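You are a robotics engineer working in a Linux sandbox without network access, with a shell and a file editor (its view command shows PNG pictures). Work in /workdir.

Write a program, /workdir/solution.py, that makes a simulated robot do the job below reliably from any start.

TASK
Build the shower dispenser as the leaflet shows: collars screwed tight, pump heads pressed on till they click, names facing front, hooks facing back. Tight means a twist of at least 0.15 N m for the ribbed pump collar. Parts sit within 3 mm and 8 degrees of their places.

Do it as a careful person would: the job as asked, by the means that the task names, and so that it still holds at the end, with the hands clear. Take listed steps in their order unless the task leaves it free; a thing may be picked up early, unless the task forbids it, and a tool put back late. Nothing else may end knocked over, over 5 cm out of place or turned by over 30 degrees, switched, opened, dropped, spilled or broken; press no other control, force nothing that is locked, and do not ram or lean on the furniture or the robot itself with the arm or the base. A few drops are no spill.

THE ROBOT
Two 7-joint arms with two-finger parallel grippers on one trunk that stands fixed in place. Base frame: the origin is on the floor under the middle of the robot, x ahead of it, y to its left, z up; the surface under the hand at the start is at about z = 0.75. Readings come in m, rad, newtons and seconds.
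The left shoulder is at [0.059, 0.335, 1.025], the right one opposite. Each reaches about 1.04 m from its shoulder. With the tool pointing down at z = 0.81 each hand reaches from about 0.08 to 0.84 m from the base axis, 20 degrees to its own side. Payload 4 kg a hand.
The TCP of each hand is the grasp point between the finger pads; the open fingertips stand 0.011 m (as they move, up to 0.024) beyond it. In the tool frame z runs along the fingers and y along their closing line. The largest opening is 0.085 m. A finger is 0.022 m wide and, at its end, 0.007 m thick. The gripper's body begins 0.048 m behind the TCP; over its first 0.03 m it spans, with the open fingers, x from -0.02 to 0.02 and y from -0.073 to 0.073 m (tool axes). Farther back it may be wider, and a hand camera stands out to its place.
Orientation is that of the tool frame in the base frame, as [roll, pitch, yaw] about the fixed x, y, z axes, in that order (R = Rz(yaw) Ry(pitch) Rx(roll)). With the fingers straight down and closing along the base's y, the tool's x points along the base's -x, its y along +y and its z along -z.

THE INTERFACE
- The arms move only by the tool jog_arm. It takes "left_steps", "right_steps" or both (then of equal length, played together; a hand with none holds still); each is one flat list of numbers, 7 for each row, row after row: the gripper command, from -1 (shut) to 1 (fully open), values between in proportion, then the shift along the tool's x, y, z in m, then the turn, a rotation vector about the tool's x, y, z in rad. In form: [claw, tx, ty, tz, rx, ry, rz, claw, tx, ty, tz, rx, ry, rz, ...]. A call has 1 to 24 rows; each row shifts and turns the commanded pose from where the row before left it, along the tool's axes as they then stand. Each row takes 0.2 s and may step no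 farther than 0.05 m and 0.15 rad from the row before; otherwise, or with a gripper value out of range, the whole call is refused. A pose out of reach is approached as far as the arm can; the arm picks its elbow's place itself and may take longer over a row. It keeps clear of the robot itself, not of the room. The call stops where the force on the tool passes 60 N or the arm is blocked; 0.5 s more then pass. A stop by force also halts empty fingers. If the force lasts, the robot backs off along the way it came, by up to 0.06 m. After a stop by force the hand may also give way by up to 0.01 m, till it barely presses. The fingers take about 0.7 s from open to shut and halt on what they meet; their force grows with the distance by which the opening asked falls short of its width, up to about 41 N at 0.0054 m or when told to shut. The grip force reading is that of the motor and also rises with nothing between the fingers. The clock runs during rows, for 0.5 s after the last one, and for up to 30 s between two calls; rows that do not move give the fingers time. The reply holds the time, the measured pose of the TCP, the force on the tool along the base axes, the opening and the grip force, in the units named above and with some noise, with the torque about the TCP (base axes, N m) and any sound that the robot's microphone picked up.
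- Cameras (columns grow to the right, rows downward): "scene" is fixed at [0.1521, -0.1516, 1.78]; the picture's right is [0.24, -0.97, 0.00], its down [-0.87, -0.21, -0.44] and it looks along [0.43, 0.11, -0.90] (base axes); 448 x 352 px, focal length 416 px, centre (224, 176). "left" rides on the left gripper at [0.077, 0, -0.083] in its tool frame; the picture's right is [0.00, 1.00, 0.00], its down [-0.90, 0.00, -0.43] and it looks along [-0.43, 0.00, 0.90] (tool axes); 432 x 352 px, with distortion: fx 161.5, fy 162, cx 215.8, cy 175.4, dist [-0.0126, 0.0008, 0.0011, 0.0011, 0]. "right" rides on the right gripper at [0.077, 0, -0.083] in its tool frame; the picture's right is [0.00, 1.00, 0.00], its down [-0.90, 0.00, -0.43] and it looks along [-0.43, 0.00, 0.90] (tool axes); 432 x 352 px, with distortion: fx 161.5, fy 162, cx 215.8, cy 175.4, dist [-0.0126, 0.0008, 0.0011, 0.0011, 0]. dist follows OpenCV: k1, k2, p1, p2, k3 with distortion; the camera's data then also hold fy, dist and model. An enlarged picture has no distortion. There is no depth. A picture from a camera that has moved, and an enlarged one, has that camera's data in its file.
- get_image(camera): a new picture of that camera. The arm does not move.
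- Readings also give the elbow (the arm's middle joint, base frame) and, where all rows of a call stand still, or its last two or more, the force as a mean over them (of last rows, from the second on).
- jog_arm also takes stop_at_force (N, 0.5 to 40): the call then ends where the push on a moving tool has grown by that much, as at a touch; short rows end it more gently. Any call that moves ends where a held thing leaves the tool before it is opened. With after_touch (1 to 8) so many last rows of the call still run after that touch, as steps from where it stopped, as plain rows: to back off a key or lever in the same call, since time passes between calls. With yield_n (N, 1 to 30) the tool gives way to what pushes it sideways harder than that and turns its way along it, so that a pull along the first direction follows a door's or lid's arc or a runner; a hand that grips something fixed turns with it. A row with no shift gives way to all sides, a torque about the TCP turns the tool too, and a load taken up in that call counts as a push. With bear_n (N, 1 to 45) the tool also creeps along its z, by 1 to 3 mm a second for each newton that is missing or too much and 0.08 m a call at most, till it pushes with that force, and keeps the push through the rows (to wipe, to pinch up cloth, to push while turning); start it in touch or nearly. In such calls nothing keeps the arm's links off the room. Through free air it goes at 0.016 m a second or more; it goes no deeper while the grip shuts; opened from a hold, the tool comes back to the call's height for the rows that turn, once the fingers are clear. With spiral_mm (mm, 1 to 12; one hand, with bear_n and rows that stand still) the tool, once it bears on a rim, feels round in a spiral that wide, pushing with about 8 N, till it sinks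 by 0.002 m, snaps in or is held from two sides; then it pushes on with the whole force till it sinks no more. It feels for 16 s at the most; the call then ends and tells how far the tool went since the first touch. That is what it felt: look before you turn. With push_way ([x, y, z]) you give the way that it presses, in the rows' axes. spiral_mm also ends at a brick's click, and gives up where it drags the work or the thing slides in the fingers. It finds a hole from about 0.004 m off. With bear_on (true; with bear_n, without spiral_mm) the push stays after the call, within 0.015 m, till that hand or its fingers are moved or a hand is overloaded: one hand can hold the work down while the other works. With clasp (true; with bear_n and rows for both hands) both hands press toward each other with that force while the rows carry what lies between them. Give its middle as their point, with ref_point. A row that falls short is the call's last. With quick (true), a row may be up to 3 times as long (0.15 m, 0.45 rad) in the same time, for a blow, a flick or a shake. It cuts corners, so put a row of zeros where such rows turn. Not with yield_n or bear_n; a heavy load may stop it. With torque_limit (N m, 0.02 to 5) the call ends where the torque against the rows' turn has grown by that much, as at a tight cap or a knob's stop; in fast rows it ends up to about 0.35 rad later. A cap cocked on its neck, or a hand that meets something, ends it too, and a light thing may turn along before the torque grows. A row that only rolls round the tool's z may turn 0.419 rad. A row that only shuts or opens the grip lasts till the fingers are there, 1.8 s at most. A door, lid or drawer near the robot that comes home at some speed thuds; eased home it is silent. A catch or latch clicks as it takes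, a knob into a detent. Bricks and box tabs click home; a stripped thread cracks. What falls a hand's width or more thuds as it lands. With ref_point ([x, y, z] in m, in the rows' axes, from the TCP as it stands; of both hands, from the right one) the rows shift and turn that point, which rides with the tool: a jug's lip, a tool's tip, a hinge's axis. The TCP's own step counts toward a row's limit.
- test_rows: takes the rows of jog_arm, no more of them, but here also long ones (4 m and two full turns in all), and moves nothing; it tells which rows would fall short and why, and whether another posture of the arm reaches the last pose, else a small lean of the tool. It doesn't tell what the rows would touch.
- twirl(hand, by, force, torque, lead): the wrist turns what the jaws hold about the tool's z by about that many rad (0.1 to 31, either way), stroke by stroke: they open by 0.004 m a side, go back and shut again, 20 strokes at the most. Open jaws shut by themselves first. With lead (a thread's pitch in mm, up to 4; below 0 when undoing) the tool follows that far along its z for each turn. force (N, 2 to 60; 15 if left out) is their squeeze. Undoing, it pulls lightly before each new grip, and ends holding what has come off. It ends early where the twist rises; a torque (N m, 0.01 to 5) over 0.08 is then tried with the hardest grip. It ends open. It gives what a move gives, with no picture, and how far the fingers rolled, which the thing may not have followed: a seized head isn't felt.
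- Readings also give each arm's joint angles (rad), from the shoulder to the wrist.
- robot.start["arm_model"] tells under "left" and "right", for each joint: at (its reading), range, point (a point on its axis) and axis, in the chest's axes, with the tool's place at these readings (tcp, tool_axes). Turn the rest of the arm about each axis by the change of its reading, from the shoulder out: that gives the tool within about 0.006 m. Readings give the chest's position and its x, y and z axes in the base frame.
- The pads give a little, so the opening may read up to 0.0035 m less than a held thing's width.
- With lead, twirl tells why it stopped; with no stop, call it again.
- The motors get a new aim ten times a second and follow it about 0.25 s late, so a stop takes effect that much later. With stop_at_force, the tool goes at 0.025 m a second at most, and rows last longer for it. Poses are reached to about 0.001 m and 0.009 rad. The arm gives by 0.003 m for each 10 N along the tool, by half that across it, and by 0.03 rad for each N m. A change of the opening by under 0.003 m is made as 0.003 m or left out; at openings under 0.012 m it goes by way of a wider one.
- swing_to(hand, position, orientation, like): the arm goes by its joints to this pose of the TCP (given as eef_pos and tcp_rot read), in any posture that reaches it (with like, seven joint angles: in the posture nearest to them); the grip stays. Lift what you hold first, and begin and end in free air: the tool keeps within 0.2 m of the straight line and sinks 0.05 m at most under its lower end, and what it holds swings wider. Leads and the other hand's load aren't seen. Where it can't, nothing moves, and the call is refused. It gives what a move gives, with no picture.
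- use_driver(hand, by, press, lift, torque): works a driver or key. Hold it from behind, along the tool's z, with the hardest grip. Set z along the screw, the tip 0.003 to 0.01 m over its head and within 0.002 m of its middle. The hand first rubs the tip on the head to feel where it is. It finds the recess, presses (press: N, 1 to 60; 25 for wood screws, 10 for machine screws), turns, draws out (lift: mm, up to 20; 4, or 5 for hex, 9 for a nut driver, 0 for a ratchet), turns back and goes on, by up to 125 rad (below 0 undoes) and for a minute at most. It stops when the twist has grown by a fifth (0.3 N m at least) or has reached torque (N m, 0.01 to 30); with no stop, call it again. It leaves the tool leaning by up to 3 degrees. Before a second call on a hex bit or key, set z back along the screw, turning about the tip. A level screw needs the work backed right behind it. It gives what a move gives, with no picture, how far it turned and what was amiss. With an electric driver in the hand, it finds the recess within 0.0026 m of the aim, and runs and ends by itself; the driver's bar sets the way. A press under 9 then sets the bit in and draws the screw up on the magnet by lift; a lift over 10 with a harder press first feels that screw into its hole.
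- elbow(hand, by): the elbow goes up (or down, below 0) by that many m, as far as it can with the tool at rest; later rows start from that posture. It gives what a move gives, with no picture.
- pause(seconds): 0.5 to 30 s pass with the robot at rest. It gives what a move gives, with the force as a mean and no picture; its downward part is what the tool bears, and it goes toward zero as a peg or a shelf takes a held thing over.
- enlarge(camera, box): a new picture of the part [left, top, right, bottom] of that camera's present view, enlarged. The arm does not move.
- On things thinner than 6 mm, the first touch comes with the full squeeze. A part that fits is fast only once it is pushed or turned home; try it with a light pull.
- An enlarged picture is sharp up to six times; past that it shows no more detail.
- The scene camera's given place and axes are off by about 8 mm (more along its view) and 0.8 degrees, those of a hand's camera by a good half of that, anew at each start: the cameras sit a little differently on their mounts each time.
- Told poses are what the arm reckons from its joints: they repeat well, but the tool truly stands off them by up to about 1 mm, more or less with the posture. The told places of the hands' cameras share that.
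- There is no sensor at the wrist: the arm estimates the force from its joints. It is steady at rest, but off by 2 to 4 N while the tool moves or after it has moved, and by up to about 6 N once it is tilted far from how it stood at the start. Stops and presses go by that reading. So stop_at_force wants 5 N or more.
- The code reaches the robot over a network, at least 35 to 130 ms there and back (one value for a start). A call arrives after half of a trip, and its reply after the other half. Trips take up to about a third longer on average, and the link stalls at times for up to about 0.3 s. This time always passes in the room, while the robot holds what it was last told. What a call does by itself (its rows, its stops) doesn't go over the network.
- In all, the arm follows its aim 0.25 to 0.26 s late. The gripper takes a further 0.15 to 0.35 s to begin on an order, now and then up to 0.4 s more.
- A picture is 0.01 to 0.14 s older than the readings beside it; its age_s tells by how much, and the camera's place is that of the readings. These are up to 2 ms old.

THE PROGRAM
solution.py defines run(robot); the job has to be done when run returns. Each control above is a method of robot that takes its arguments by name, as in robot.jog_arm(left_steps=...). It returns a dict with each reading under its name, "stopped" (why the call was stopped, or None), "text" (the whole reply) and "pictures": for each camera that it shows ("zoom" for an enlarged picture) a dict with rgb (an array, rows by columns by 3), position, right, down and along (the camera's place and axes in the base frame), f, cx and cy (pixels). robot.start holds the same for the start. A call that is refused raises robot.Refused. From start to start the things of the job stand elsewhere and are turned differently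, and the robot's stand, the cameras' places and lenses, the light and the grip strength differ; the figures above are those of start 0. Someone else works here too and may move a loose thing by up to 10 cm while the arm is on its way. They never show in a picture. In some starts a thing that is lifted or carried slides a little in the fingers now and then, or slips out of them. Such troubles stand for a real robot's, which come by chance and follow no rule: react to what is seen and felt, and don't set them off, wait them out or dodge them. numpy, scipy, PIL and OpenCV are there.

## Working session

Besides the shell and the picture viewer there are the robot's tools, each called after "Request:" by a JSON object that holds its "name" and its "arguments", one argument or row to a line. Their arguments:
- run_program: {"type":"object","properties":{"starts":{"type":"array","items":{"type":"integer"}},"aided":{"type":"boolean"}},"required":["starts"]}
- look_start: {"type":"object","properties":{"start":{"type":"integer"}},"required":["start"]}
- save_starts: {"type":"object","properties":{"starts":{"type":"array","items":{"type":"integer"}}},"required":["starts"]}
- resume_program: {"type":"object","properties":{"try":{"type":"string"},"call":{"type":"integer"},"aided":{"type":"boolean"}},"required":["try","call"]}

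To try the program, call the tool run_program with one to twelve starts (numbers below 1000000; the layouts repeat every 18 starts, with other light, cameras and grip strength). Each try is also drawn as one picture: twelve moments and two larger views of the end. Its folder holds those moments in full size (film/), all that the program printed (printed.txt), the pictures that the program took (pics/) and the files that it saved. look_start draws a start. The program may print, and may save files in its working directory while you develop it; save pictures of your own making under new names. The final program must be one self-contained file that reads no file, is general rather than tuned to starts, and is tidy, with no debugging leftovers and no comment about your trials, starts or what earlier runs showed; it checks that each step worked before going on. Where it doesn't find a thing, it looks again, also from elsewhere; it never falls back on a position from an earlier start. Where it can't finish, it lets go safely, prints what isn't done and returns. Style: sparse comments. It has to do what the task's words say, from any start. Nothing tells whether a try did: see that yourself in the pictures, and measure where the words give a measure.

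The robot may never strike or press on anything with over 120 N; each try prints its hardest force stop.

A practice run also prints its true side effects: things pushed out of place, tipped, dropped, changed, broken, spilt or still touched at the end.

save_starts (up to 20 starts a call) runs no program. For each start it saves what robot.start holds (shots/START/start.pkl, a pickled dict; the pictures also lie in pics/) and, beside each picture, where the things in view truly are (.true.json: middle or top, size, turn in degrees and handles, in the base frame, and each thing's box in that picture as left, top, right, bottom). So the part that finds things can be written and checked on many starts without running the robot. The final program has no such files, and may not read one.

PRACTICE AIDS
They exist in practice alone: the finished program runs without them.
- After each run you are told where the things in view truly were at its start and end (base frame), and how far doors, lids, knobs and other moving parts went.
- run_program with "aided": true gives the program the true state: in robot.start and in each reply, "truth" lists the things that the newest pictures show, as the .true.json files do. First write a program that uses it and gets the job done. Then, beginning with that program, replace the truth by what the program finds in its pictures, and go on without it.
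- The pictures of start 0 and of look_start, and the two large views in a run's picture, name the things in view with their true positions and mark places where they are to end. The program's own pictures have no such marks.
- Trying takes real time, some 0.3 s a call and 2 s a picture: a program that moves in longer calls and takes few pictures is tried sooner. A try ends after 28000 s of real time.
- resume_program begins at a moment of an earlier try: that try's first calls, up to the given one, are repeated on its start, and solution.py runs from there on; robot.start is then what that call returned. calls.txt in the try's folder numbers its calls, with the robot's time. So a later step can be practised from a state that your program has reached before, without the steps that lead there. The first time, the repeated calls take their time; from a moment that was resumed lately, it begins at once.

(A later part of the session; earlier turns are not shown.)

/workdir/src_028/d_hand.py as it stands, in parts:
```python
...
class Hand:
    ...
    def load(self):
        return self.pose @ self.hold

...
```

```bash
cd /workdir; cat runs/028_start159/log.txt | cut -c1-420; python3 - <<'E'
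import pickle,numpy as np
np.set_printoptions(precision=2,suppress=True,linewidth=200)
L=pickle.load(open('runs/028_start159/log.pkl','rb'))
for i,c in enumerate(L['calls']):
    if 'left_eef_pos' in c: print(i+1,c['clock'],np.array(c['left_eef_pos'])*1000,np.degrees(c['left_tcp_rot']),np.array(c['left_joint angles']))
E
```

```text
16/6  > jog_arm 5 [ 529.7 -135.3  817.7] w0.0 F [0.8, 0.3, 2.1] ['touch']
17/6  > jog_arm 5 [ 529.8 -135.2  817.7] w0.0 F [0.7, -0.1, 1.6] ['touch']
19/7 calibrate -> None
19/7 mount [ 1.3 -3.4 -2.1 -2.1 -2.9 -3.1] base [540.6 -25.7 793.9|-0.0 0.0 -0.1]
21/8 read_leaflet -> (orange green blue)
21/8 *survey r [ 350.6 -595.7] [ 810.6 -135.7] t=36
40/17  spot 5.6s (pump[438.3 -215.2 762.2|-0.0 0.3 -0.0]q0.67 pump[438.3 -295.3 762.3|-0.1 0.2 -0.0]q0.67 pump[438.4 -375.5 762.0|-0.2 0.4 -0.0]q0.62 pump[575.2 -215.0 762.2|0.0 0.1 0.0]q0.29 pump[575.1 -308.4 762.1|0.1 -0.1 -0.0]q0.22)
40/17  spot 11.6s (hook[663.0 -335.1 761.2|0.2 3.2 1.2]q0.59 hook[663.5 -255.1 761.0|-0.1 3.0 -1.0]q0.59 hook[737.4 -220.8 760.7|-1.8 3.6 -3.2]q0.55 hook[367.5 -587.5 761.1|-0.0 4.2 -0.2]q0.30 hook[716.2 -194.4 760.8|2.3 3.2 -178.8]q0.29)
40/17  spot 4.9s (collar[588.6 -295.0 759.6|-0.0 -0.0 0.0]q0.62 collar[588.6 -214.7 759.6|0.0 0.0 0.0]q0.59 collar[588.7 -375.2 760.0|-0.0 0.0 -0.0]q0.57 collar[514.9 -294.3 760.1|0.0 -0.0 -0.0]q0.27 collar[664.2 -338.4 760.2|-0.0 -0.0 0.0]q0.24)
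40/17  spot 18.8s (pump head[518.6 -215.0 760.7|-0.0 0.0 -0.7]q0.63 pump head[518.6 -295.1 760.4|0.0 -0.0 0.1]q0.57 pump head[518.6 -375.1 760.9|-0.0 0.1 -0.4]q0.55 pump head[724.7 -187.3 760.0|0.0 -0.0 -135.0]q0.27 pump head[584.7 -297.7 760.1|0.0 0.0 -106.0]q0.00)
42/17  > jog_arm  [543.1  51.4 922.3] w85.1 F [-1.3, 0.8, 1.8] ['left hand out of reach, approached as far as the arm can: row 22 (row 22: joint 1 at its end (1 is at the shoulder); short by 0.008 m and 0.07 rad)']
43/17  > jog_arm  [543.   51.4 922.5] w85.1 F [-0.9, 0.7, 2.4] ['left hand out of reach, approached as far as the arm can: row 1 (row 1: joint 1 at its end (1 is at the shoulder); short by 0.014 m and 0.122 rad)']
45/17  > jog_arm  [543.6  50.8 922.6] w85.1 F [-0.1, 0.3, 1.6] ['left hand out of reach, approached as far as the arm can: row 1 (row 1: joint 1 at its end (1 is at the shoulder); short by 0.013 m and 0.105 rad)']
47/17  > jog_arm  [543.5  50.6 922.4] w85.1 F [-0.3, 0.6, 1.7] ['left hand out of reach, approached as far as the arm can: row 1 (row 1: joint 1 at its end (1 is at the shoulder); short by 0.013 m and 0.105 rad)']
49/17  > jog_arm  [543.7  49.6 922.5] w85.1 F [-1.2, 0.8, 1.1] ['left hand out of reach, approached as far as the arm can: row 1 (row 1: joint 1 at its end (1 is at the shoulder); short by 0.013 m and 0.105 rad)']
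50/17  !! calibrate the left arm can't reach its place w85.1 [543.7 49.6 922.5|179.6 -0.5 -39.3]
55/18  > jog_arm  [539.   50.6 924.1] w85.1 F [-0.3, 0.2, 1.8] ['left hand out of reach, approached as far as the arm can: row 22 (row 22: joint 1 at its end (1 is at the shoulder); short by 0.008 m and 0.052 rad)']
56/18  > jog_arm  [539.1  50.7 924.2] w85.1 F [-0.1, 0.2, 1.6] ['left hand out of reach, approached as far as the arm can: row 1 (row 1: joint 1 at its end (1 is at the shoulder); short by 0.014 m and 0.122 rad)']
58/18  > jog_arm  [540.1  50.3 923.9] w85.1 F [-0.6, 0.1, 1.3] ['left hand out of reach, approached as far as the arm can: row 1 (row 1: joint 1 at its end (1 is at the shoulder); short by 0.013 m and 0.105 rad)']
60/18  > jog_arm  [540.8  49.4 924. ] w85.1 F [-1.3, 0.4, 0.8] ['left hand out of reach, approached as far as the arm can: row 1 (row 1: joint 1 at its end (1 is at the shoulder); short by 0.013 m and 0.105 rad)']
62/18  > jog_arm  [540.8  49.5 924.2] w85.1 F [-1.2, -0.2, 0.1] ['left hand out of reach, approached as far as the arm can: row 1 (row 1: joint 1 at its end (1 is at the shoulder); short by 0.013 m and 0.105 rad)']
63/18  !! calibrate the left arm can't reach its place w85.1 [540.8 49.5 924.3|-179.9 -0.9 -38.5]
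68/19  > jog_arm  [535.   50.4 923.5] w85.1 F [-0.1, 0.0, 1.0] ['left hand out of reach, approached as far as the arm can: row 22 (row 22: joint 1 at its end (1 is at the shoulder); short by 0.008 m and 0.07 rad)']
69/19  > jog_arm  [536.2  49.9 923.7] w85.1 F [-0.5, 0.4, 1.7] ['left hand out of reach, approached as far as the arm can: row 1 (row 1: joint 1 at its end (1 is at the shoulder); short by 0.014 m and 0.105 rad)']
71/19  > jog_arm  [537.4  49.2 923.9] w85.1 F [-0.2, 0.5, 2.2] ['left hand out of reach, approached as far as the arm can: row 1 (row 1: joint 1 at its end (1 is at the shoulder); short by 0.012 m and 0.105 rad)']
73/19  > jog_arm  [537.6  48.4 923.8] w85.1 F [-0.5, 0.2, 2.5] ['left hand out of reach, approached as far as the arm can: row 1 (row 1: joint 1 at its end (1 is at the shoulder); short by 0.012 m and 0.105 rad)']
75/19  > jog_arm  [537.9  48.7 923.7] w85.1 F [-0.2, -0.6, 2.3] ['left hand out of reach, approached as far as the arm can: row 1 (row 1: joint 1 at its end (1 is at the shoulder); short by 0.012 m and 0.105 rad)']
76/19  !! calibrate the left arm can't reach its place w85.1 [537.7 48.6 923.8|179.4 -0.3 -38.1]
2 3.5 [ 483.5  304.6 1014.4] [-179.97    0.06  180.02] [ 2.33 -0.72  1.63  1.62  0.72  1.49  2.4 ]
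42 102.3 [543.1  51.4 922.3] [179.74  -0.11 -41.31] [ 3.06 -1.15  1.61  1.3   1.15  1.64 -0.51]
43 103.1 [543.   51.4 922.5] [179.79  -0.11 -40.79] [ 3.06 -1.15  1.61  1.3   1.15  1.64 -0.52]
44 104.5 [543.   51.4 922.5] [179.79  -0.11 -40.79] [ 3.06 -1.15  1.61  1.3   1.15  1.64 -0.51]
45 105.3 [543.6  50.8 922.6] [179.74  -0.52 -40.28] [ 3.06 -1.13  1.64  1.31  1.12  1.61 -0.51]
46 106.7 [543.5  50.6 922.4] [179.62  -0.52 -40.28] [ 3.06 -1.13  1.64  1.31  1.12  1.61 -0.51]
47 107.5 [543.5  50.6 922.4] [179.62  -0.52 -39.88] [ 3.06 -1.13  1.65  1.31  1.12  1.61 -0.52]
48 108.8 [543.5  50.6 922.4] [179.62  -0.52 -39.82] [ 3.06 -1.13  1.64  1.31  1.12  1.61 -0.52]
49 109.6 [543.7  49.6 922.5] [179.56  -0.52 -39.3 ] [ 3.06 -1.13  1.65  1.3   1.12  1.61 -0.53]
50 111.0 [543.7  49.6 922.5] [179.56  -0.52 -39.3 ] [ 3.06 -1.13  1.65  1.3   1.12  1.61 -0.53]
51 111.8 [543.7  49.6 922.5] [179.56  -0.52 -39.42] [ 3.06 -1.13  1.65  1.3   1.12  1.61 -0.53]
52 117.3 [ 479.3  304.  1014.8] [ 179.74    0.29 -179.68] [ 2.38 -1.    1.29  1.64  0.98  1.77  2.12]
53 118.4 [ 479.7  304.2 1014.4] [ 179.74    0.17 -179.68] [ 2.38 -1.    1.29  1.64  0.98  1.77  2.12]
55 125.1 [539.   50.6 924.1] [-179.68   -0.4   -40.39] [ 3.06 -1.15  1.6   1.32  1.16  1.64 -0.55]
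56 125.9 [539.1  50.7 924.2] [-179.56   -0.4   -39.99] [ 3.06 -1.15  1.6   1.32  1.16  1.64 -0.55]
57 127.3 [539.1  50.7 924.2] [-179.56   -0.4   -39.99] [ 3.06 -1.15  1.6   1.32  1.16  1.64 -0.55]
58 128.1 [540.1  50.3 923.9] [-179.62   -0.4   -39.53] [ 3.06 -1.15  1.6   1.32  1.16  1.64 -0.56]
59 129.5 [540.2  50.3 923.9] [-179.62   -0.4   -39.53] [ 3.06 -1.15  1.6   1.32  1.16  1.64 -0.56]
60 130.2 [540.8  49.4 924. ] [-179.91   -0.92  -39.02] [ 3.06 -1.15  1.6   1.32  1.16  1.63 -0.57]
61 131.6 [540.8  49.5 924. ] [-179.91   -0.92  -39.02] [ 3.06 -1.15  1.6   1.32  1.16  1.63 -0.57]
62 132.4 [540.8  49.5 924.2] [-179.79   -0.92  -38.5 ] [ 3.06 -1.16  1.58  1.32  1.18  1.65 -0.58]
63 133.8 [540.8  49.5 924.3] [-179.91   -0.92  -38.5 ] [ 3.06 -1.16  1.58  1.32  1.18  1.65 -0.58]
64 134.6 [540.8  49.5 924.3] [-179.91   -0.92  -38.5 ] [ 3.06 -1.16  1.58  1.32  1.18  1.65 -0.58]
65 140.0 [ 473.6  303.5 1015.6] [ 179.68   -0.23 -180.02] [ 2.37 -1.    1.28  1.65  0.96  1.77  2.12]
66 141.0 [ 473.4  302.9 1014.8] [ 179.68   -0.23 -180.02] [ 2.37 -1.    1.28  1.65  0.96  1.77  2.12]
68 147.6 [535.   50.4 923.5] [179.62   0.29 -41.2 ] [ 3.06 -1.11  1.67  1.32  1.09  1.6  -0.5 ]
69 148.3 [536.2  49.9 923.7] [179.39  -0.23 -40.11] [ 3.06 -1.11  1.67  1.32  1.09  1.59 -0.52]
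70 149.7 [536.1  49.8 923.6] [179.39  -0.23 -40.11] [ 3.06 -1.11  1.67  1.32  1.09  1.59 -0.52]
71 150.5 [537.4  49.2 923.9] [179.39  -0.17 -39.13] [ 3.06 -1.11  1.67  1.32  1.09  1.59 -0.54]
72 151.9 [537.4  49.3 923.9] [179.39  -0.17 -39.13] [ 3.06 -1.11  1.67  1.32  1.09  1.59 -0.54]
73 152.7 [537.6  48.4 923.8] [179.34  -0.29 -38.62] [ 3.06 -1.14  1.62  1.31  1.13  1.62 -0.56]
74 154.1 [537.7  48.6 923.8] [179.39  -0.29 -38.62] [ 3.06 -1.14  1.62  1.31  1.13  1.62 -0.56]
75 154.9 [537.9  48.7 923.7] [179.39  -0.29 -38.1 ] [ 3.06 -1.15  1.61  1.32  1.14  1.63 -0.58]
76 156.3 [537.7  48.6 923.8] [179.39  -0.29 -38.1 ] [ 3.06 -1.14  1.61  1.32  1.14  1.63 -0.58]
77 157.0 [537.7  48.6 923.8] [179.39  -0.29 -38.1 ] [ 3.06 -1.15  1.61  1.32  1.14  1.63 -0.58]
78 162.6 [ 472.2  303.8 1014.9] [-179.91    0.4  -179.91] [ 2.36 -1.    1.27  1.66  0.97  1.77  2.1 ]
79 163.6 [ 472.2  303.8 1014.8] [-179.91    0.29 -179.91] [ 2.36 -1.    1.27  1.66  0.97  1.77  2.1 ]
81 167.1 [ 473.6  303.4 1014.8] [ 179.56    0.11 -179.91] [ 2.37 -1.    1.27  1.65  0.97  1.78  2.1 ]
```

Request:
{"name": "save_starts", "arguments": {
  "starts": [159,5000,5001,5002,5003,5004,5005,5006,5007,5008,5009,5010,5011,5012,5013,5014,5015,5016,5017,5018]
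}}

```text
shots/159: start.pkl, pics/000_scene.true.json, pics/000_right.true.json, pics/000_left.true.json
shots/5000: start.pkl, pics/000_scene.true.json, pics/000_right.true.json, pics/000_left.true.json
shots/5001: start.pkl, pics/000_scene.true.json, pics/000_right.true.json, pics/000_left.true.json
shots/5002: start.pkl, pics/000_scene.true.json, pics/000_right.true.json, pics/000_left.true.json
shots/5003: start.pkl, pics/000_scene.true.json, pics/000_right.true.json, pics/000_left.true.json
shots/5004: start.pkl, pics/000_scene.true.json, pics/000_right.true.json, pics/000_left.true.json
shots/5005: start.pkl, pics/000_scene.true.json, pics/000_right.true.json, pics/000_left.true.json
shots/5006: start.pkl, pics/000_scene.true.json, pics/000_right.true.json, pics/000_left.true.json
shots/5007: start.pkl, pics/000_scene.true.json, pics/000_right.true.json, pics/000_left.true.json
shots/5008: start.pkl, pics/000_scene.true.json, pics/000_right.true.json, pics/000_left.true.json
shots/5009: start.pkl, pics/000_scene.true.json, pics/000_right.true.json, pics/000_left.true.json
shots/5010: start.pkl, pics/000_scene.true.json, pics/000_right.true.json, pics/000_left.true.json
shots/5011: start.pkl, pics/000_scene.true.json, pics/000_right.true.json, pics/000_left.true.json
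shots/5012: start.pkl, pics/000_scene.true.json, pics/000_right.true.json, pics/000_left.true.json
shots/5013: start.pkl, pics/000_scene.true.json, pics/000_right.true.json, pics/000_left.true.json
shots/5014: start.pkl, pics/000_scene.true.json, pics/000_right.true.json, pics/000_left.true.json
shots/5015: start.pkl, pics/000_scene.true.json, pics/000_right.true.json, pics/000_left.true.json
shots/5016: start.pkl, pics/000_scene.true.json, pics/000_right.true.json, pics/000_left.true.json
shots/5017: start.pkl, pics/000_scene.true.json, pics/000_right.true.json, pics/000_left.true.json
shots/5018: start.pkl, pics/000_scene.true.json, pics/000_right.true.json, pics/000_left.true.json
```

Request:
{"name": "save_starts", "arguments": {
  "starts": [5019,5020,5021,5022,5023,5024,5025,5026,5027,5028,5029,5030,5031,5032,5033,5034,5035,5036,5037,5038]
}}

```text
shots/5019: start.pkl, pics/000_scene.true.json, pics/000_right.true.json, pics/000_left.true.json
shots/5020: start.pkl, pics/000_scene.true.json, pics/000_right.true.json, pics/000_left.true.json
shots/5021: start.pkl, pics/000_scene.true.json, pics/000_right.true.json, pics/000_left.true.json
shots/5022: start.pkl, pics/000_scene.true.json, pics/000_right.true.json, pics/000_left.true.json
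shots/5023: start.pkl, pics/000_scene.true.json, pics/000_right.true.json, pics/000_left.true.json
shots/5024: start.pkl, pics/000_scene.true.json, pics/000_right.true.json, pics/000_left.true.json
shots/5025: start.pkl, pics/000_scene.true.json, pics/000_right.true.json, pics/000_left.true.json
shots/5026: start.pkl, pics/000_scene.true.json, pics/000_right.true.json, pics/000_left.true.json
shots/5027: start.pkl, pics/000_scene.true.json, pics/000_right.true.json, pics/000_left.true.json
shots/5028: start.pkl, pics/000_scene.true.json, pics/000_right.true.json, pics/000_left.true.json
shots/5029: start.pkl, pics/000_scene.true.json, pics/000_right.true.json, pics/000_left.true.json
shots/5030: start.pkl, pics/000_scene.true.json, pics/000_right.true.json, pics/000_left.true.json
shots/5031: start.pkl, pics/000_scene.true.json, pics/000_right.true.json, pics/000_left.true.json
shots/5032: start.pkl, pics/000_scene.true.json, pics/000_right.true.json, pics/000_left.true.json
shots/5033: start.pkl, pics/000_scene.true.json, pics/000_right.true.json, pics/000_left.true.json
shots/5034: start.pkl, pics/000_scene.true.json, pics/000_right.true.json, pics/000_left.true.json
shots/5035: start.pkl, pics/000_scene.true.json, pics/000_right.true.json, pics/000_left.true.json
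shots/5036: start.pkl, pics/000_scene.true.json, pics/000_right.true.json, pics/000_left.true.json
shots/5037: start.pkl, pics/000_scene.true.json, pics/000_right.true.json, pics/000_left.true.json
shots/5038: start.pkl, pics/000_scene.true.json, pics/000_right.true.json, pics/000_left.true.json
```

Request:
{"name": "save_starts", "arguments": {
  "starts": [5039,5040,5041,5042,5043,5044,5045,5046,5047,5048,5049,5050,5051,5052,5053,5054,5055,5056,5057,5058]
}}

```text
shots/5039: start.pkl, pics/000_scene.true.json, pics/000_right.true.json, pics/000_left.true.json
shots/5040: start.pkl, pics/000_scene.true.json, pics/000_right.true.json, pics/000_left.true.json
shots/5041: start.pkl, pics/000_scene.true.json, pics/000_right.true.json, pics/000_left.true.json
shots/5042: start.pkl, pics/000_scene.true.json, pics/000_right.true.json, pics/000_left.true.json
shots/5043: start.pkl, pics/000_scene.true.json, pics/000_right.true.json, pics/000_left.true.json
shots/5044: start.pkl, pics/000_scene.true.json, pics/000_right.true.json, pics/000_left.true.json
shots/5045: start.pkl, pics/000_scene.true.json, pics/000_right.true.json, pics/000_left.true.json
shots/5046: start.pkl, pics/000_scene.true.json, pics/000_right.true.json, pics/000_left.true.json
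shots/5047: start.pkl, pics/000_scene.true.json, pics/000_right.true.json, pics/000_left.true.json
shots/5048: start.pkl, pics/000_scene.true.json, pics/000_right.true.json, pics/000_left.true.json
shots/5049: start.pkl, pics/000_scene.true.json, pics/000_right.true.json, pics/000_left.true.json
shots/5050: start.pkl, pics/000_scene.true.json, pics/000_right.true.json, pics/000_left.true.json
shots/5051: start.pkl, pics/000_scene.true.json, pics/000_right.true.json, pics/000_left.true.json
shots/5052: start.pkl, pics/000_scene.true.json, pics/000_right.true.json, pics/000_left.true.json
shots/5053: start.pkl, pics/000_scene.true.json, pics/000_right.true.json, pics/000_left.true.json
shots/5054: start.pkl, pics/000_scene.true.json, pics/000_right.true.json, pics/000_left.true.json
shots/5055: start.pkl, pics/000_scene.true.json, pics/000_right.true.json, pics/000_left.true.json
shots/5056: start.pkl, pics/000_scene.true.json, pics/000_right.true.json, pics/000_left.true.json
shots/5057: start.pkl, pics/000_scene.true.json, pics/000_right.true.json, pics/000_left.true.json
shots/5058: start.pkl, pics/000_scene.true.json, pics/000_right.true.json, pics/000_left.true.json
```

```bash
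cd /workdir; python3 - <<'E'
import pickle,numpy as np,glob
np.set_printoptions(precision=2,suppress=True,linewidth=200)
rows=[]
for f in sorted(glob.glob('shots/*/start.pkl'),key=lambda f:int(f.split('/')[1])):
    s=pickle.load(open(f,'rb'));n=int(f.split('/')[1])
    rows.append(np.r_[n,s['left_joint angles'],s['right_joint angles'],s['left_eef_pos'],s['right_eef_pos'],s['chest position'],s['left_tcp_rot'][2],s['right_tcp_rot'][2],s['left_elbow'],s['right_elbow']])
R=np.array(rows);print(len(R))
for r in R[np.argsort(R[:,1])]: print(int(r[0]),r[1:8],r[8:15],r[15:18],r[18:21])
print(R[:,21:].min(0),R[:,21:].max(0))
print({h:[(j['range']) for j in (s['arm_model'][h]['joints'] if 'joints' in s['arm_model'][h] else [])] for h in ('left','right')}, s['arm_model']['left'].keys())
E
```

```text
78
5007 [-0.83  0.78 -1.48  1.47  0.78  1.58  2.54] [-0.15  0.54 -0.8   1.37  0.39  1.39  2.5 ] [0.5  0.37 1.02] [ 0.51 -0.18  1.02]
5025 [-0.79  0.68 -1.67  1.45  0.69  1.73  2.37] [ 0.15  0.33 -0.49  1.32  0.15  1.52  2.51] [0.45 0.3  1.1 ] [ 0.44 -0.13  1.1 ]
5034 [-0.72  0.46 -1.26  1.48  0.44  1.51  2.61] [ 0.76  0.28  0.02  1.37 -0.01  1.49  2.4 ] [0.46 0.29 1.08] [ 0.37 -0.04  1.1 ]
5039 [-0.72  0.47 -1.23  1.55  0.45  1.43  2.6 ] [-0.05  0.32 -0.7   1.41  0.21  1.49  2.5 ] [0.46 0.29 1.05] [ 0.43 -0.15  1.09]
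5044 [-0.7   0.5  -1.31  1.46  0.48  1.54  2.56] [ 0.23  0.36 -0.44  1.33  0.15  1.48  2.49] [0.46 0.29 1.08] [ 0.45 -0.11  1.08]
5017 [-0.7   0.51 -1.25  1.56  0.48  1.43  2.55] [ 0.08  0.3  -0.54  1.32  0.15  1.56  2.54] [0.46 0.29 1.04] [ 0.44 -0.14  1.12]
5053 [-0.69  0.42 -1.18  1.45  0.39  1.52  2.66] [ 0.3   0.4  -0.4   1.32  0.15  1.45  2.45] [0.46 0.29 1.09] [ 0.45 -0.08  1.07]
5008 [-0.65  0.47 -1.17  1.55  0.44  1.41  2.59] [ 0.02  0.38 -0.68  1.48  0.24  1.37  2.43] [0.46 0.28 1.05] [ 0.44 -0.13  1.05]
5033 [-0.63  0.46 -1.48  1.51  0.46  1.58  2.32] [-0.29  0.27 -0.87  1.47  0.2   1.5   2.56] [0.41 0.21 1.1 ] [ 0.42 -0.19  1.1 ]
5026 [-0.62  0.55 -1.29  1.47  0.53  1.51  2.48] [-0.2   0.3  -0.83  1.43  0.22  1.5   2.52] [0.47 0.27 1.06] [ 0.43 -0.17  1.1 ]
5031 [-0.59  0.43 -1.14  1.37  0.39  1.58  2.63] [-0.09  0.53 -0.72  1.36  0.35  1.38  2.52] [0.47 0.27 1.1 ] [ 0.52 -0.17  1.02]
7 [-0.58  0.46 -1.15  1.42  0.42  1.52  2.59] [-0.21  0.53 -0.82  1.42  0.39  1.36  2.52] [0.47 0.27 1.08] [ 0.51 -0.2   1.02]
5032 [-0.58  0.34 -1.25  1.51  0.32  1.52  2.47] [-0.3   0.53 -0.97  1.38  0.43  1.45  2.5 ] [0.41 0.21 1.1 ] [ 0.5  -0.21  1.05]
5000 [-0.57  0.75 -1.32  1.42  0.72  1.51  2.42] [ 0.02  0.39 -0.69  1.48  0.25  1.36  2.42] [0.53 0.28 1.01] [ 0.44 -0.13  1.04]
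5050 [-0.56  0.72 -1.34  1.41  0.7   1.54  2.41] [ 0.1   0.34 -0.57  1.33  0.18  1.52  2.49] [0.52 0.27 1.03] [ 0.44 -0.13  1.1 ]
14 [-0.56  0.45 -1.01  1.61  0.39  1.3   2.63] [ 0.39  0.41 -0.31  1.25  0.12  1.49  2.46] [0.47 0.28 1.02] [ 0.45 -0.07  1.08]
5016 [-0.52  0.29 -0.83  1.42  0.22  1.52  2.84] [ 0.25  0.38 -0.45  1.3   0.16  1.5   2.47] [0.46 0.3  1.1 ] [ 0.45 -0.1   1.09]
3 [-0.49  0.52 -0.85  1.44  0.39  1.36  2.76] [ 0.23  0.61 -0.47  1.18  0.27  1.41  2.48] [0.52 0.31 1.02] [ 0.54 -0.09  1.01]
5013 [-0.49  0.45 -1.05  1.39  0.38  1.52  2.61] [-0.04  0.56 -0.71  1.33  0.36  1.37  2.49] [0.48 0.26 1.08] [ 0.52 -0.15  1.02]
5009 [-0.48  0.45 -1.05  1.38  0.39  1.53  2.6 ] [-0.01  0.31 -0.65  1.4   0.18  1.49  2.52] [0.48 0.25 1.09] [ 0.43 -0.15  1.09]
5023 [-0.47  0.34 -1.16  1.48  0.3   1.52  2.47] [-0.16  0.32 -0.79  1.54  0.23  1.37  2.49] [0.42 0.2  1.1 ] [ 0.43 -0.17  1.05]
5005 [-0.46  0.44 -1.    1.39  0.37  1.51  2.62] [ 0.15  0.36 -0.54  1.36  0.18  1.46  2.46] [0.48 0.25 1.08] [ 0.45 -0.11  1.08]
5036 [-0.45  0.56 -0.93  1.4   0.45  1.4   2.66] [ 0.15  0.34 -0.51  1.31  0.16  1.53  2.5 ] [0.53 0.28 1.02] [ 0.44 -0.12  1.1 ]
5030 [-0.42  0.68 -1.23  1.48  0.64  1.43  2.32] [-0.37  0.49 -0.94  1.48  0.4   1.37  2.55] [0.5  0.21 1.01] [ 0.49 -0.23  1.03]
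6 [-0.4   0.66 -1.21  1.45  0.62  1.45  2.33] [-0.37  0.33 -1.04  1.5   0.29  1.47  2.47] [0.5  0.21 1.02] [ 0.42 -0.18  1.09]
5027 [-0.39  0.42 -0.9   1.39  0.33  1.49  2.65] [ 0.13  0.4  -0.57  1.46  0.22  1.34  2.42] [0.48 0.25 1.08] [ 0.45 -0.11  1.03]
5037 [-0.35  0.44 -0.7   1.49  0.29  1.31  2.77] [-0.06  0.31 -0.7   1.42  0.2   1.48  2.51] [0.5  0.28 1.02] [ 0.43 -0.15  1.09]
11 [-0.35  0.41 -0.84  1.4   0.3   1.47  2.66] [-0.07  0.31 -0.71  1.44  0.2   1.47  2.51] [0.49 0.24 1.07] [ 0.43 -0.16  1.09]
9 [-0.32  0.41 -0.82  1.39  0.3   1.47  2.66] [ 0.19  0.35 -0.49  1.25  0.16  1.57  2.49] [0.49 0.24 1.07] [ 0.45 -0.11  1.11]
5020 [-0.3   0.55 -0.79  1.4   0.39  1.35  2.63] [-0.27  0.26 -0.83  1.53  0.19  1.43  2.58] [0.53 0.25 1.01] [ 0.42 -0.19  1.08]
5051 [-0.29  0.51 -0.79  1.37  0.36  1.41  2.65] [-0.56  0.36 -1.27  1.5   0.35  1.54  2.44] [0.52 0.25 1.03] [ 0.41 -0.21  1.1 ]
5047 [-0.26  0.4  -0.68  1.49  0.26  1.34  2.7 ] [-0.24  0.5  -0.82  1.45  0.37  1.35  2.55] [0.49 0.24 1.03] [ 0.5  -0.21  1.02]
8 [-0.26  0.41 -1.05  1.44  0.36  1.5   2.36] [-0.54  0.58 -1.23  1.49  0.55  1.45  2.44] [0.43 0.15 1.08] [ 0.48 -0.25  1.04]
5014 [-0.25  0.46 -0.73  1.52  0.31  1.28  2.62] [ 0.3   0.37 -0.38  1.25  0.14  1.55  2.48] [0.49 0.23 1.01] [ 0.45 -0.09  1.1 ]
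5018 [-0.24  0.16 -0.67  1.5   0.1   1.51  2.72] [ 0.26  0.38 -0.43  1.27  0.15  1.52  2.47] [0.4  0.22 1.11] [ 0.45 -0.1   1.09]
5003 [-0.23  0.43 -0.69  1.49  0.28  1.32  2.66] [ 0.17  0.35 -0.49  1.38  0.17  1.44  2.48] [0.49 0.23 1.02] [ 0.45 -0.12  1.07]
5001 [-0.22  0.42 -0.67  1.47  0.26  1.34  2.67] [-0.04  0.34 -0.7   1.46  0.21  1.43  2.48] [0.49 0.23 1.03] [ 0.44 -0.15  1.07]
5045 [-0.21  0.18 -0.64  1.58  0.1   1.42  2.71] [ 0.03  0.56 -0.64  1.27  0.33  1.41  2.5 ] [0.41 0.21 1.09] [ 0.53 -0.14  1.03]
5019 [-0.2   0.39 -0.65  1.39  0.23  1.44  2.7 ] [ 0.16  0.36 -0.54  1.29  0.18  1.54  2.47] [0.49 0.23 1.07] [ 0.45 -0.11  1.1 ]
5046 [-0.2   0.37 -0.94  1.41  0.3   1.51  2.41] [-0.53  0.48 -1.1   1.49  0.43  1.43  2.57] [0.43 0.15 1.09] [ 0.48 -0.26  1.05]
5012 [-0.19  0.56 -0.85  1.41  0.42  1.35  2.47] [-0.38  0.5  -1.01  1.37  0.42  1.5   2.54] [0.51 0.18 1.01] [ 0.49 -0.23  1.07]
5042 [-0.18  0.23 -0.71  1.5   0.15  1.46  2.62] [-0.34  0.51 -0.99  1.36  0.42  1.49  2.52] [0.42 0.19 1.09] [ 0.5  -0.22  1.06]
1 [-0.17  0.4  -0.58  1.47  0.22  1.33  2.71] [-0.39  0.57 -1.09  1.43  0.5   1.44  2.44] [0.49 0.23 1.03] [ 0.5  -0.22  1.04]
5011 [-0.15  0.34 -0.44  1.58  0.15  1.25  2.83] [-0.17  0.54 -0.8   1.39  0.38  1.38  2.51] [0.48 0.26 1.02] [ 0.51 -0.18  1.02]
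5002 [-0.14  0.26 -0.68  1.54  0.17  1.4   2.58] [ 0.09  0.31 -0.55  1.33  0.16  1.54  2.52] [0.42 0.18 1.07] [ 0.44 -0.14  1.11]
0 [-0.13  0.31 -0.79  1.39  0.22  1.53  2.51] [-0.63  0.53 -1.31  1.4   0.51  1.59  2.51] [0.43 0.16 1.11] [ 0.47 -0.27  1.09]
5028 [-0.11  0.48 -0.67  1.39  0.3   1.37  2.58] [-0.62  0.58 -1.31  1.5   0.56  1.49  2.45] [0.51 0.19 1.03] [ 0.47 -0.27  1.05]
5010 [-0.1   0.49 -0.66  1.38  0.3   1.37  2.58] [-0.45  0.57 -1.15  1.44  0.52  1.46  2.44] [0.51 0.19 1.03] [ 0.49 -0.23  1.04]
15 [-0.1   0.2  -0.58  1.45  0.11  1.52  2.66] [-0.01  0.37 -0.71  1.47  0.24  1.39  2.43] [0.42 0.19 1.11] [ 0.44 -0.13  1.05]
5022 [-0.1   0.51 -0.68  1.39  0.32  1.35  2.55] [-0.39  0.57 -1.09  1.45  0.5   1.42  2.44] [0.51 0.18 1.02] [ 0.5  -0.22  1.03]
5043 [-0.09  0.34 -0.39  1.54  0.13  1.29  2.83] [ 0.38  0.4  -0.31  1.29  0.12  1.47  2.47] [0.48 0.25 1.03] [ 0.45 -0.08  1.07]
5056 [-0.08  0.33 -0.38  1.49  0.12  1.34  2.84] [-0.27  0.26 -0.82  1.54  0.19  1.42  2.58] [0.48 0.25 1.04] [ 0.42 -0.19  1.08]
5038 [-0.08  0.36 -0.41  1.49  0.14  1.32  2.79] [-0.5   0.53 -1.16  1.42  0.48  1.5   2.5 ] [0.49 0.24 1.03] [ 0.49 -0.24  1.06]
17 [-0.04  0.2  -0.51  1.49  0.1   1.48  2.68] [-0.2   0.5  -0.81  1.35  0.36  1.43  2.54] [0.42 0.19 1.1 ] [ 0.51 -0.19  1.05]
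5049 [-0.04  0.27 -0.57  1.55  0.15  1.37  2.59] [-0.22  0.3  -0.85  1.5   0.23  1.44  2.52] [0.43 0.17 1.06] [ 0.42 -0.18  1.08]
16 [-0.03  0.13 -0.39  1.58  0.06  1.43  2.78] [-0.31  0.55 -0.97  1.44  0.45  1.39  2.48] [0.4  0.22 1.09] [ 0.5  -0.21  1.02]
5015 [-0.02  0.23 -0.53  1.49  0.12  1.45  2.63] [-0.64  0.34 -1.31  1.54  0.33  1.51  2.47] [0.42 0.18 1.09] [ 0.4  -0.22  1.1 ]
5041 [ 0.04  0.21 -0.43  1.51  0.09  1.44  2.67] [-0.02  0.57 -0.7   1.31  0.36  1.39  2.48] [0.42 0.19 1.09] [ 0.52 -0.14  1.02]
5058 [ 0.04  0.37 -0.64  1.48  0.22  1.37  2.45] [-0.75  0.55 -1.42  1.47  0.54  1.57  2.51] [0.44 0.13 1.05] [ 0.46 -0.29  1.08]
2 [ 0.07  0.21 -0.39  1.5   0.08  1.45  2.68] [-0.37  0.3  -1.02  1.45  0.26  1.53  2.5 ] [0.42 0.19 1.09] [ 0.42 -0.19  1.11]
5048 [ 0.09  0.37 -0.58  1.47  0.2   1.36  2.46] [-0.38  0.33 -1.02  1.54  0.28  1.43  2.48] [0.44 0.12 1.04] [ 0.42 -0.19  1.07]
5024 [ 0.11  0.36 -0.57  1.42  0.19  1.41  2.46] [-0.46  0.53 -1.13  1.4   0.48  1.5   2.5 ] [0.44 0.12 1.06] [ 0.49 -0.24  1.06]
5040 [ 0.12  0.3  -0.49  1.36  0.14  1.52  2.55] [-0.44  0.32 -1.07  1.54  0.28  1.45  2.49] [0.44 0.14 1.1 ] [ 0.42 -0.2   1.08]
5006 [ 0.13  0.35 -0.54  1.36  0.18  1.49  2.48] [-0.36  0.58 -1.08  1.41  0.5   1.45  2.44] [0.44 0.12 1.09] [ 0.5  -0.21  1.04]
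5029 [ 0.14  0.24 -0.36  1.4   0.08  1.52  2.64] [-0.5   0.38 -1.25  1.45  0.36  1.57  2.41] [0.43 0.17 1.11] [ 0.42 -0.2   1.11]
12 [ 0.26  0.34  0.65  1.62 -0.22  1.25 -2.71] [ 0.72  0.32 -0.07  1.44  0.02  1.39  2.35] [0.48 0.42 1.01] [ 0.38 -0.02  1.06]
5004 [ 0.28  0.37 -0.39  1.25  0.14  1.55  2.48] [-0.58  0.36 -1.28  1.5   0.34  1.54  2.44] [0.45 0.1  1.1 ] [ 0.41 -0.21  1.1 ]
5035 [ 0.5   0.41  0.92  1.43 -0.33  1.46 -2.73] [ 0.41  0.41 -0.26  1.35  0.1   1.4   2.48] [0.51 0.37 1.06] [ 0.45 -0.07  1.05]
5057 [ 0.54  0.45  0.95  1.39 -0.36  1.49 -2.74] [-0.2   0.52 -0.82  1.39  0.38  1.39  2.52] [0.52 0.36 1.06] [ 0.51 -0.19  1.03]
5054 [ 0.57  0.42  1.14  1.32 -0.38  1.63 -2.63] [ 0.16  0.39 -0.55  1.42  0.2   1.39  2.43] [0.49 0.39 1.11] [ 0.45 -0.1   1.05]
13 [ 0.76  0.51  1.28  1.6  -0.49  1.4  -2.57] [-0.05  0.36 -0.73  1.5   0.24  1.38  2.45] [0.48 0.36 1.02] [ 0.44 -0.14  1.05]
5052 [ 1.97 -0.67  1.25  1.62  0.64  1.72  2.46] [ 0.13  0.58 -0.55  1.23  0.3   1.41  2.49] [0.41 0.36 1.1 ] [ 0.53 -0.11  1.02]
5021 [ 2.33 -0.74  1.36  1.48  0.74  1.77  2.29] [-0.05  0.28 -0.66  1.37  0.17  1.54  2.55] [0.46 0.29 1.1 ] [ 0.43 -0.16  1.11]
5 [ 2.34 -0.77  1.31  1.46  0.77  1.83  2.26] [ 0.01  0.35 -0.64  1.5   0.21  1.36  2.48] [0.46 0.29 1.11] [ 0.44 -0.14  1.05]
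5055 [ 2.41 -0.78  1.46  1.56  0.78  1.65  2.23] [-0.45  0.57 -1.17  1.41  0.52  1.5   2.45] [0.47 0.27 1.05] [ 0.49 -0.23  1.06]
4 [ 2.43 -0.75  1.44  1.46  0.76  1.74  2.26] [-0.16  0.31 -0.78  1.53  0.22  1.39  2.51] [0.47 0.27 1.08] [ 0.43 -0.17  1.06]
159 [ 2.43 -0.68  1.63  1.56  0.68  1.54  2.33] [-0.29  0.53 -0.97  1.35  0.43  1.48  2.49] [0.48 0.26 1.04] [ 0.5  -0.2   1.05]
10 [ 2.44 -0.8   1.45  1.53  0.8   1.68  2.22] [ 0.28  0.38 -0.39  1.32  0.14  1.47  2.48] [0.48 0.26 1.06] [ 0.45 -0.1   1.08]
[-0.   -0.    1.02 -3.14 -3.14  0.11  0.19  1.32  0.15 -0.48  1.37] [ 0.    0.    1.02  3.14  3.14  0.29  0.56  1.44  0.3  -0.25  1.43]
{'left': [], 'right': []} dict_keys(['at', 'range', 'point', 'axis', 'slides', 'tcp', 'tool_axes'])
```

```bash
cd /workdir; ls; wc -l src/*; ls runs | tail -30; cat src/a_geometry.py
```

```text
__pycache__
dev
log.txt
pics
runs
shots
solution.py
src
src_016
src_017
src_019
src_020
src_022
src_024
src_025
src_026
src_028
start0
tmp
  185 src/a_geometry.py
  186 src/b_parts.py
  394 src/c_vision.py
  222 src/d_hand.py
  773 src/e_job.py
 1760 total
025_start135
025_start136
025_start137
025_start140
025_start142
026_start142
027_start144
027_start145
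027_start146
027_start147
027_start148
027_start149
027_start150
027_start151
027_start152
027_start153
027_start154
027_start155
028_start144
028_start148
028_start154
028_start156
028_start157
028_start158
028_start159
028_start160
028_start161
028_start162
028_start164
028_start168
"""Builds the shower dispenser. Things are found by fitting their edges to hand-camera pictures."""
import collections
import functools
import itertools

import cv2
import numpy as np
from scipy.ndimage import uniform_filter
from scipy.optimize import least_squares
from scipy.spatial.distance import cdist
from scipy.spatial.transform import Rotation

MM = 0.001
DEG = np.pi / 180
X, Y, Z = np.eye(3)
DOWN = np.diag([-1.0, 1.0, -1.0])


class Trouble(Exception):
    """The job can't go on."""


class Lost(Trouble):
    """A step went amiss; the part may be looked for and taken again."""


class Slipped(Lost):
    """The held part has left the fingers."""


def turn(vector):
    return cv2.Rodrigues(np.asarray(vector, float))[0]


def turn_vector(matrix):
    return Rotation.from_matrix(matrix).as_rotvec()


def frame(place=(0, 0, 0), axes=np.eye(3)):
    pose = np.eye(4)
    pose[:3, :3], pose[:3, 3] = axes, place
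    return pose


def shifted(pose, by):
    return frame(pose[:3, 3] + by, pose[:3, :3])


def inverse(pose):
    return frame(-pose[:3, :3].T @ pose[:3, 3], pose[:3, :3].T)


def apply(pose, points):
    return np.asarray(points, float) @ pose[:3, :3].T + pose[:3, 3]


def unit(v):
    return v / np.maximum(np.linalg.norm(v, axis=-1, keepdims=True), 1e-12)


def wrap(angle, period=2 * np.pi):
    return (angle + period / 2) % period - period / 2


def angle_between(a, b):
    return np.arccos(np.clip(unit(a) @ unit(b), -1, 1))


def swing(a, b):
    """The shortest turn that takes direction a to direction b."""
    return turn(unit(np.cross(a, b)) * angle_between(a, b))


def heading(axes):
    return np.arctan2(axes[1, 0], axes[0, 0])


def downward(place, yaw=0.0):
    return frame(place, turn(Z * yaw) @ DOWN)


def square_grid(span, step, heights=(0,)):
    steps = np.arange(-span, span + step / 2, step)
    return np.array(list(itertools.product(steps, steps, heights)))


def lowest(shape, pose):
    return apply(pose, shape.cloud)[:, 2].min()


def best_of(options):
    """The tuple that starts with the highest score."""
    return max(options, key=lambda option: option[0])


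class Shape:
    """Convex solids and the edges they show, given in mm.

    boxes: (x0, x1, y0, y1, z0, z1); cones: (r0, z0, r1, z1); rings: (r, z); frames: (x0, x1, y0, y1, z);
    lines: pairs of points; fillers: boxes that hide things but show no edges of their own.
    """

    def __init__(self, boxes=(), cones=(), rings=(), frames=(), lines=(), fillers=(), spacing=2.0):
        self.spacing = spacing
        self.cones = np.reshape(cones, (-1, 4)) * MM
        lines = list(lines)
        for x0, x1, y0, y1, z0, z1 in boxes:
            frames = [*frames, (x0, x1, y0, y1, z0), (x0, x1, y0, y1, z1)]
            lines += [((x, y, z0), (x, y, z1)) for x in (x0, x1) for y in (y0, y1)]
        for x0, x1, y0, y1, z in frames:
            lines += [((x, y0, z), (x, y1, z)) for x in (x0, x1)] + [((x0, y, z), (x1, y, z)) for y in (y0, y1)]
        edges = [self.along(np.multiply(a, MM), np.multiply(b, MM)) for a, b in lines]
        for r, z in rings:
            a = np.linspace(0, 2 * np.pi, 4 * max(3, round(1.6 * r / spacing)), endpoint=False)
            edges.append(np.c_[r * MM * np.cos(a), r * MM * np.sin(a), z * MM + 0 * a, -np.sin(a), np.cos(a), 0 * a])
        self.edges = np.vstack(edges) if edges else np.zeros((0, 6))

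        self.solids = []
        for box in np.reshape([*boxes, *fillers], (-1, 6)) * MM:
            self.solids.append((np.vstack([-np.eye(3), np.eye(3)]), np.r_[-box[::2], box[1::2]]))
        a = np.linspace(0, 2 * np.pi, 16, endpoint=False)
        for r0, z0, r1, z1 in self.cones:
            sides = unit(np.c_[np.cos(a), np.sin(a), 0 * a + (r0 - r1) / (z1 - z0)])
            reach = 0.98 * r0 * np.hypot(*sides[0, :2]) + sides[:, 2] * z0
            self.solids.append((np.vstack([sides, -Z, Z]), np.r_[reach, -z0, z1]))

        self.cloud = np.vstack([self.edges[:, :3]] + [self.outline(d)[:, :3] for d in (X, Y)])
        if len(self.cloud):
            self.middle = (self.cloud.min(0) + self.cloud.max(0)) / 2
            self.radius = np.linalg.norm(self.cloud - self.middle, axis=1).max()

    def along(self, a, b):
        length = np.linalg.norm(b - a)
        n = max(1, round(length / (self.spacing * MM)))
        return np.c_[a + np.outer((np.arange(n) + 0.5) / n, b - a), np.tile((b - a) / length, (n, 1))]

    def outline(self, eye):
        edges = [np.zeros((0, 6))]
        distance, bearing = np.hypot(*eye[:2]) + 1e-9, np.arctan2(eye[1], eye[0])
        for r0, z0, r1, z1 in self.cones:
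            cosine = (r0 + (r1 - r0) * (eye[2] - z0) / (z1 - z0)) / distance
            if abs(cosine) < 1:
                for a in bearing + np.arccos(cosine) * np.array([-1, 1]):
                    out = np.array([np.cos(a), np.sin(a), 0])
                    edges.append(self.along(r0 * out + z0 * Z, r1 * out + z1 * Z))
        return np.vstack(edges)

    def hides(self, points, eye, margin=-0.15 * MM):
        hidden = np.zeros(len(points), bool)
        for normals, offsets in self.solids:
            room = offsets + margin - points @ normals.T
            rate = (eye - points) @ normals.T
            at = room / np.where(abs(rate) < 1e-12, 1e-12, rate)
            enter = np.where(rate <= -1e-12, at, 0).max(1).clip(0)
            hidden |= enter < np.where(rate > -1e-12, at, 1).min(1).clip(None, 1)
        return hidden

    def gap(self, points):
        """About how far each point is outside the shape."""
        return np.min([(points @ normals.T - offsets).max(1) for normals, offsets in self.solids], axis=0)

    def seen_from(self, eye):
        edges = np.vstack([self.edges, self.outline(eye)])
        return edges[~self.hides(edges[:, :3], eye)]


def finger_reach(opening):
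    return np.interp(opening / MM, [0, 15, 30, 50, 70, 85], [24, 24.5, 23.6, 21, 16.1, 11]) * MM


def gripper_boxes(opening):
    inner, tip = opening / MM / 2, finger_reach(opening) / MM
    half = [(-11, 11, inner, inner + 7, tip - 38, tip), (-8, 8, inner + 7, inner + 14, tip - 38, tip - 7),
            (-14, 14, inner + 2, inner + 24, tip - 52, tip - 36),
            (-20, 20, inner + 4, max(inner + 31, 58), -80, tip - 48)]
    mirrored = [(x0, x1, -y1, -y0, z0, z1) for x0, x1, y0, y1, z0, z1 in half]
    return half + mirrored + [(-20, 20, -40, 40, -98, -48)]


@functools.lru_cache(maxsize=32)
def gripper(opening, sweep=0):
    """The hand with its camera and wrist, and the room that they sweep on a way in of so many mm."""
    behind = [(-56, -20, -20, 20, -120, -83), (38, 101, -17, 17, -128, -81), (35, 78, -50, 50, -172, -138),
              (-38, 38, -38, 38, -320, -96)]
    return Shape(boxes=np.subtract(gripper_boxes(opening) + behind, (0, 0, 0, 0, sweep, 0)), spacing=8)
```

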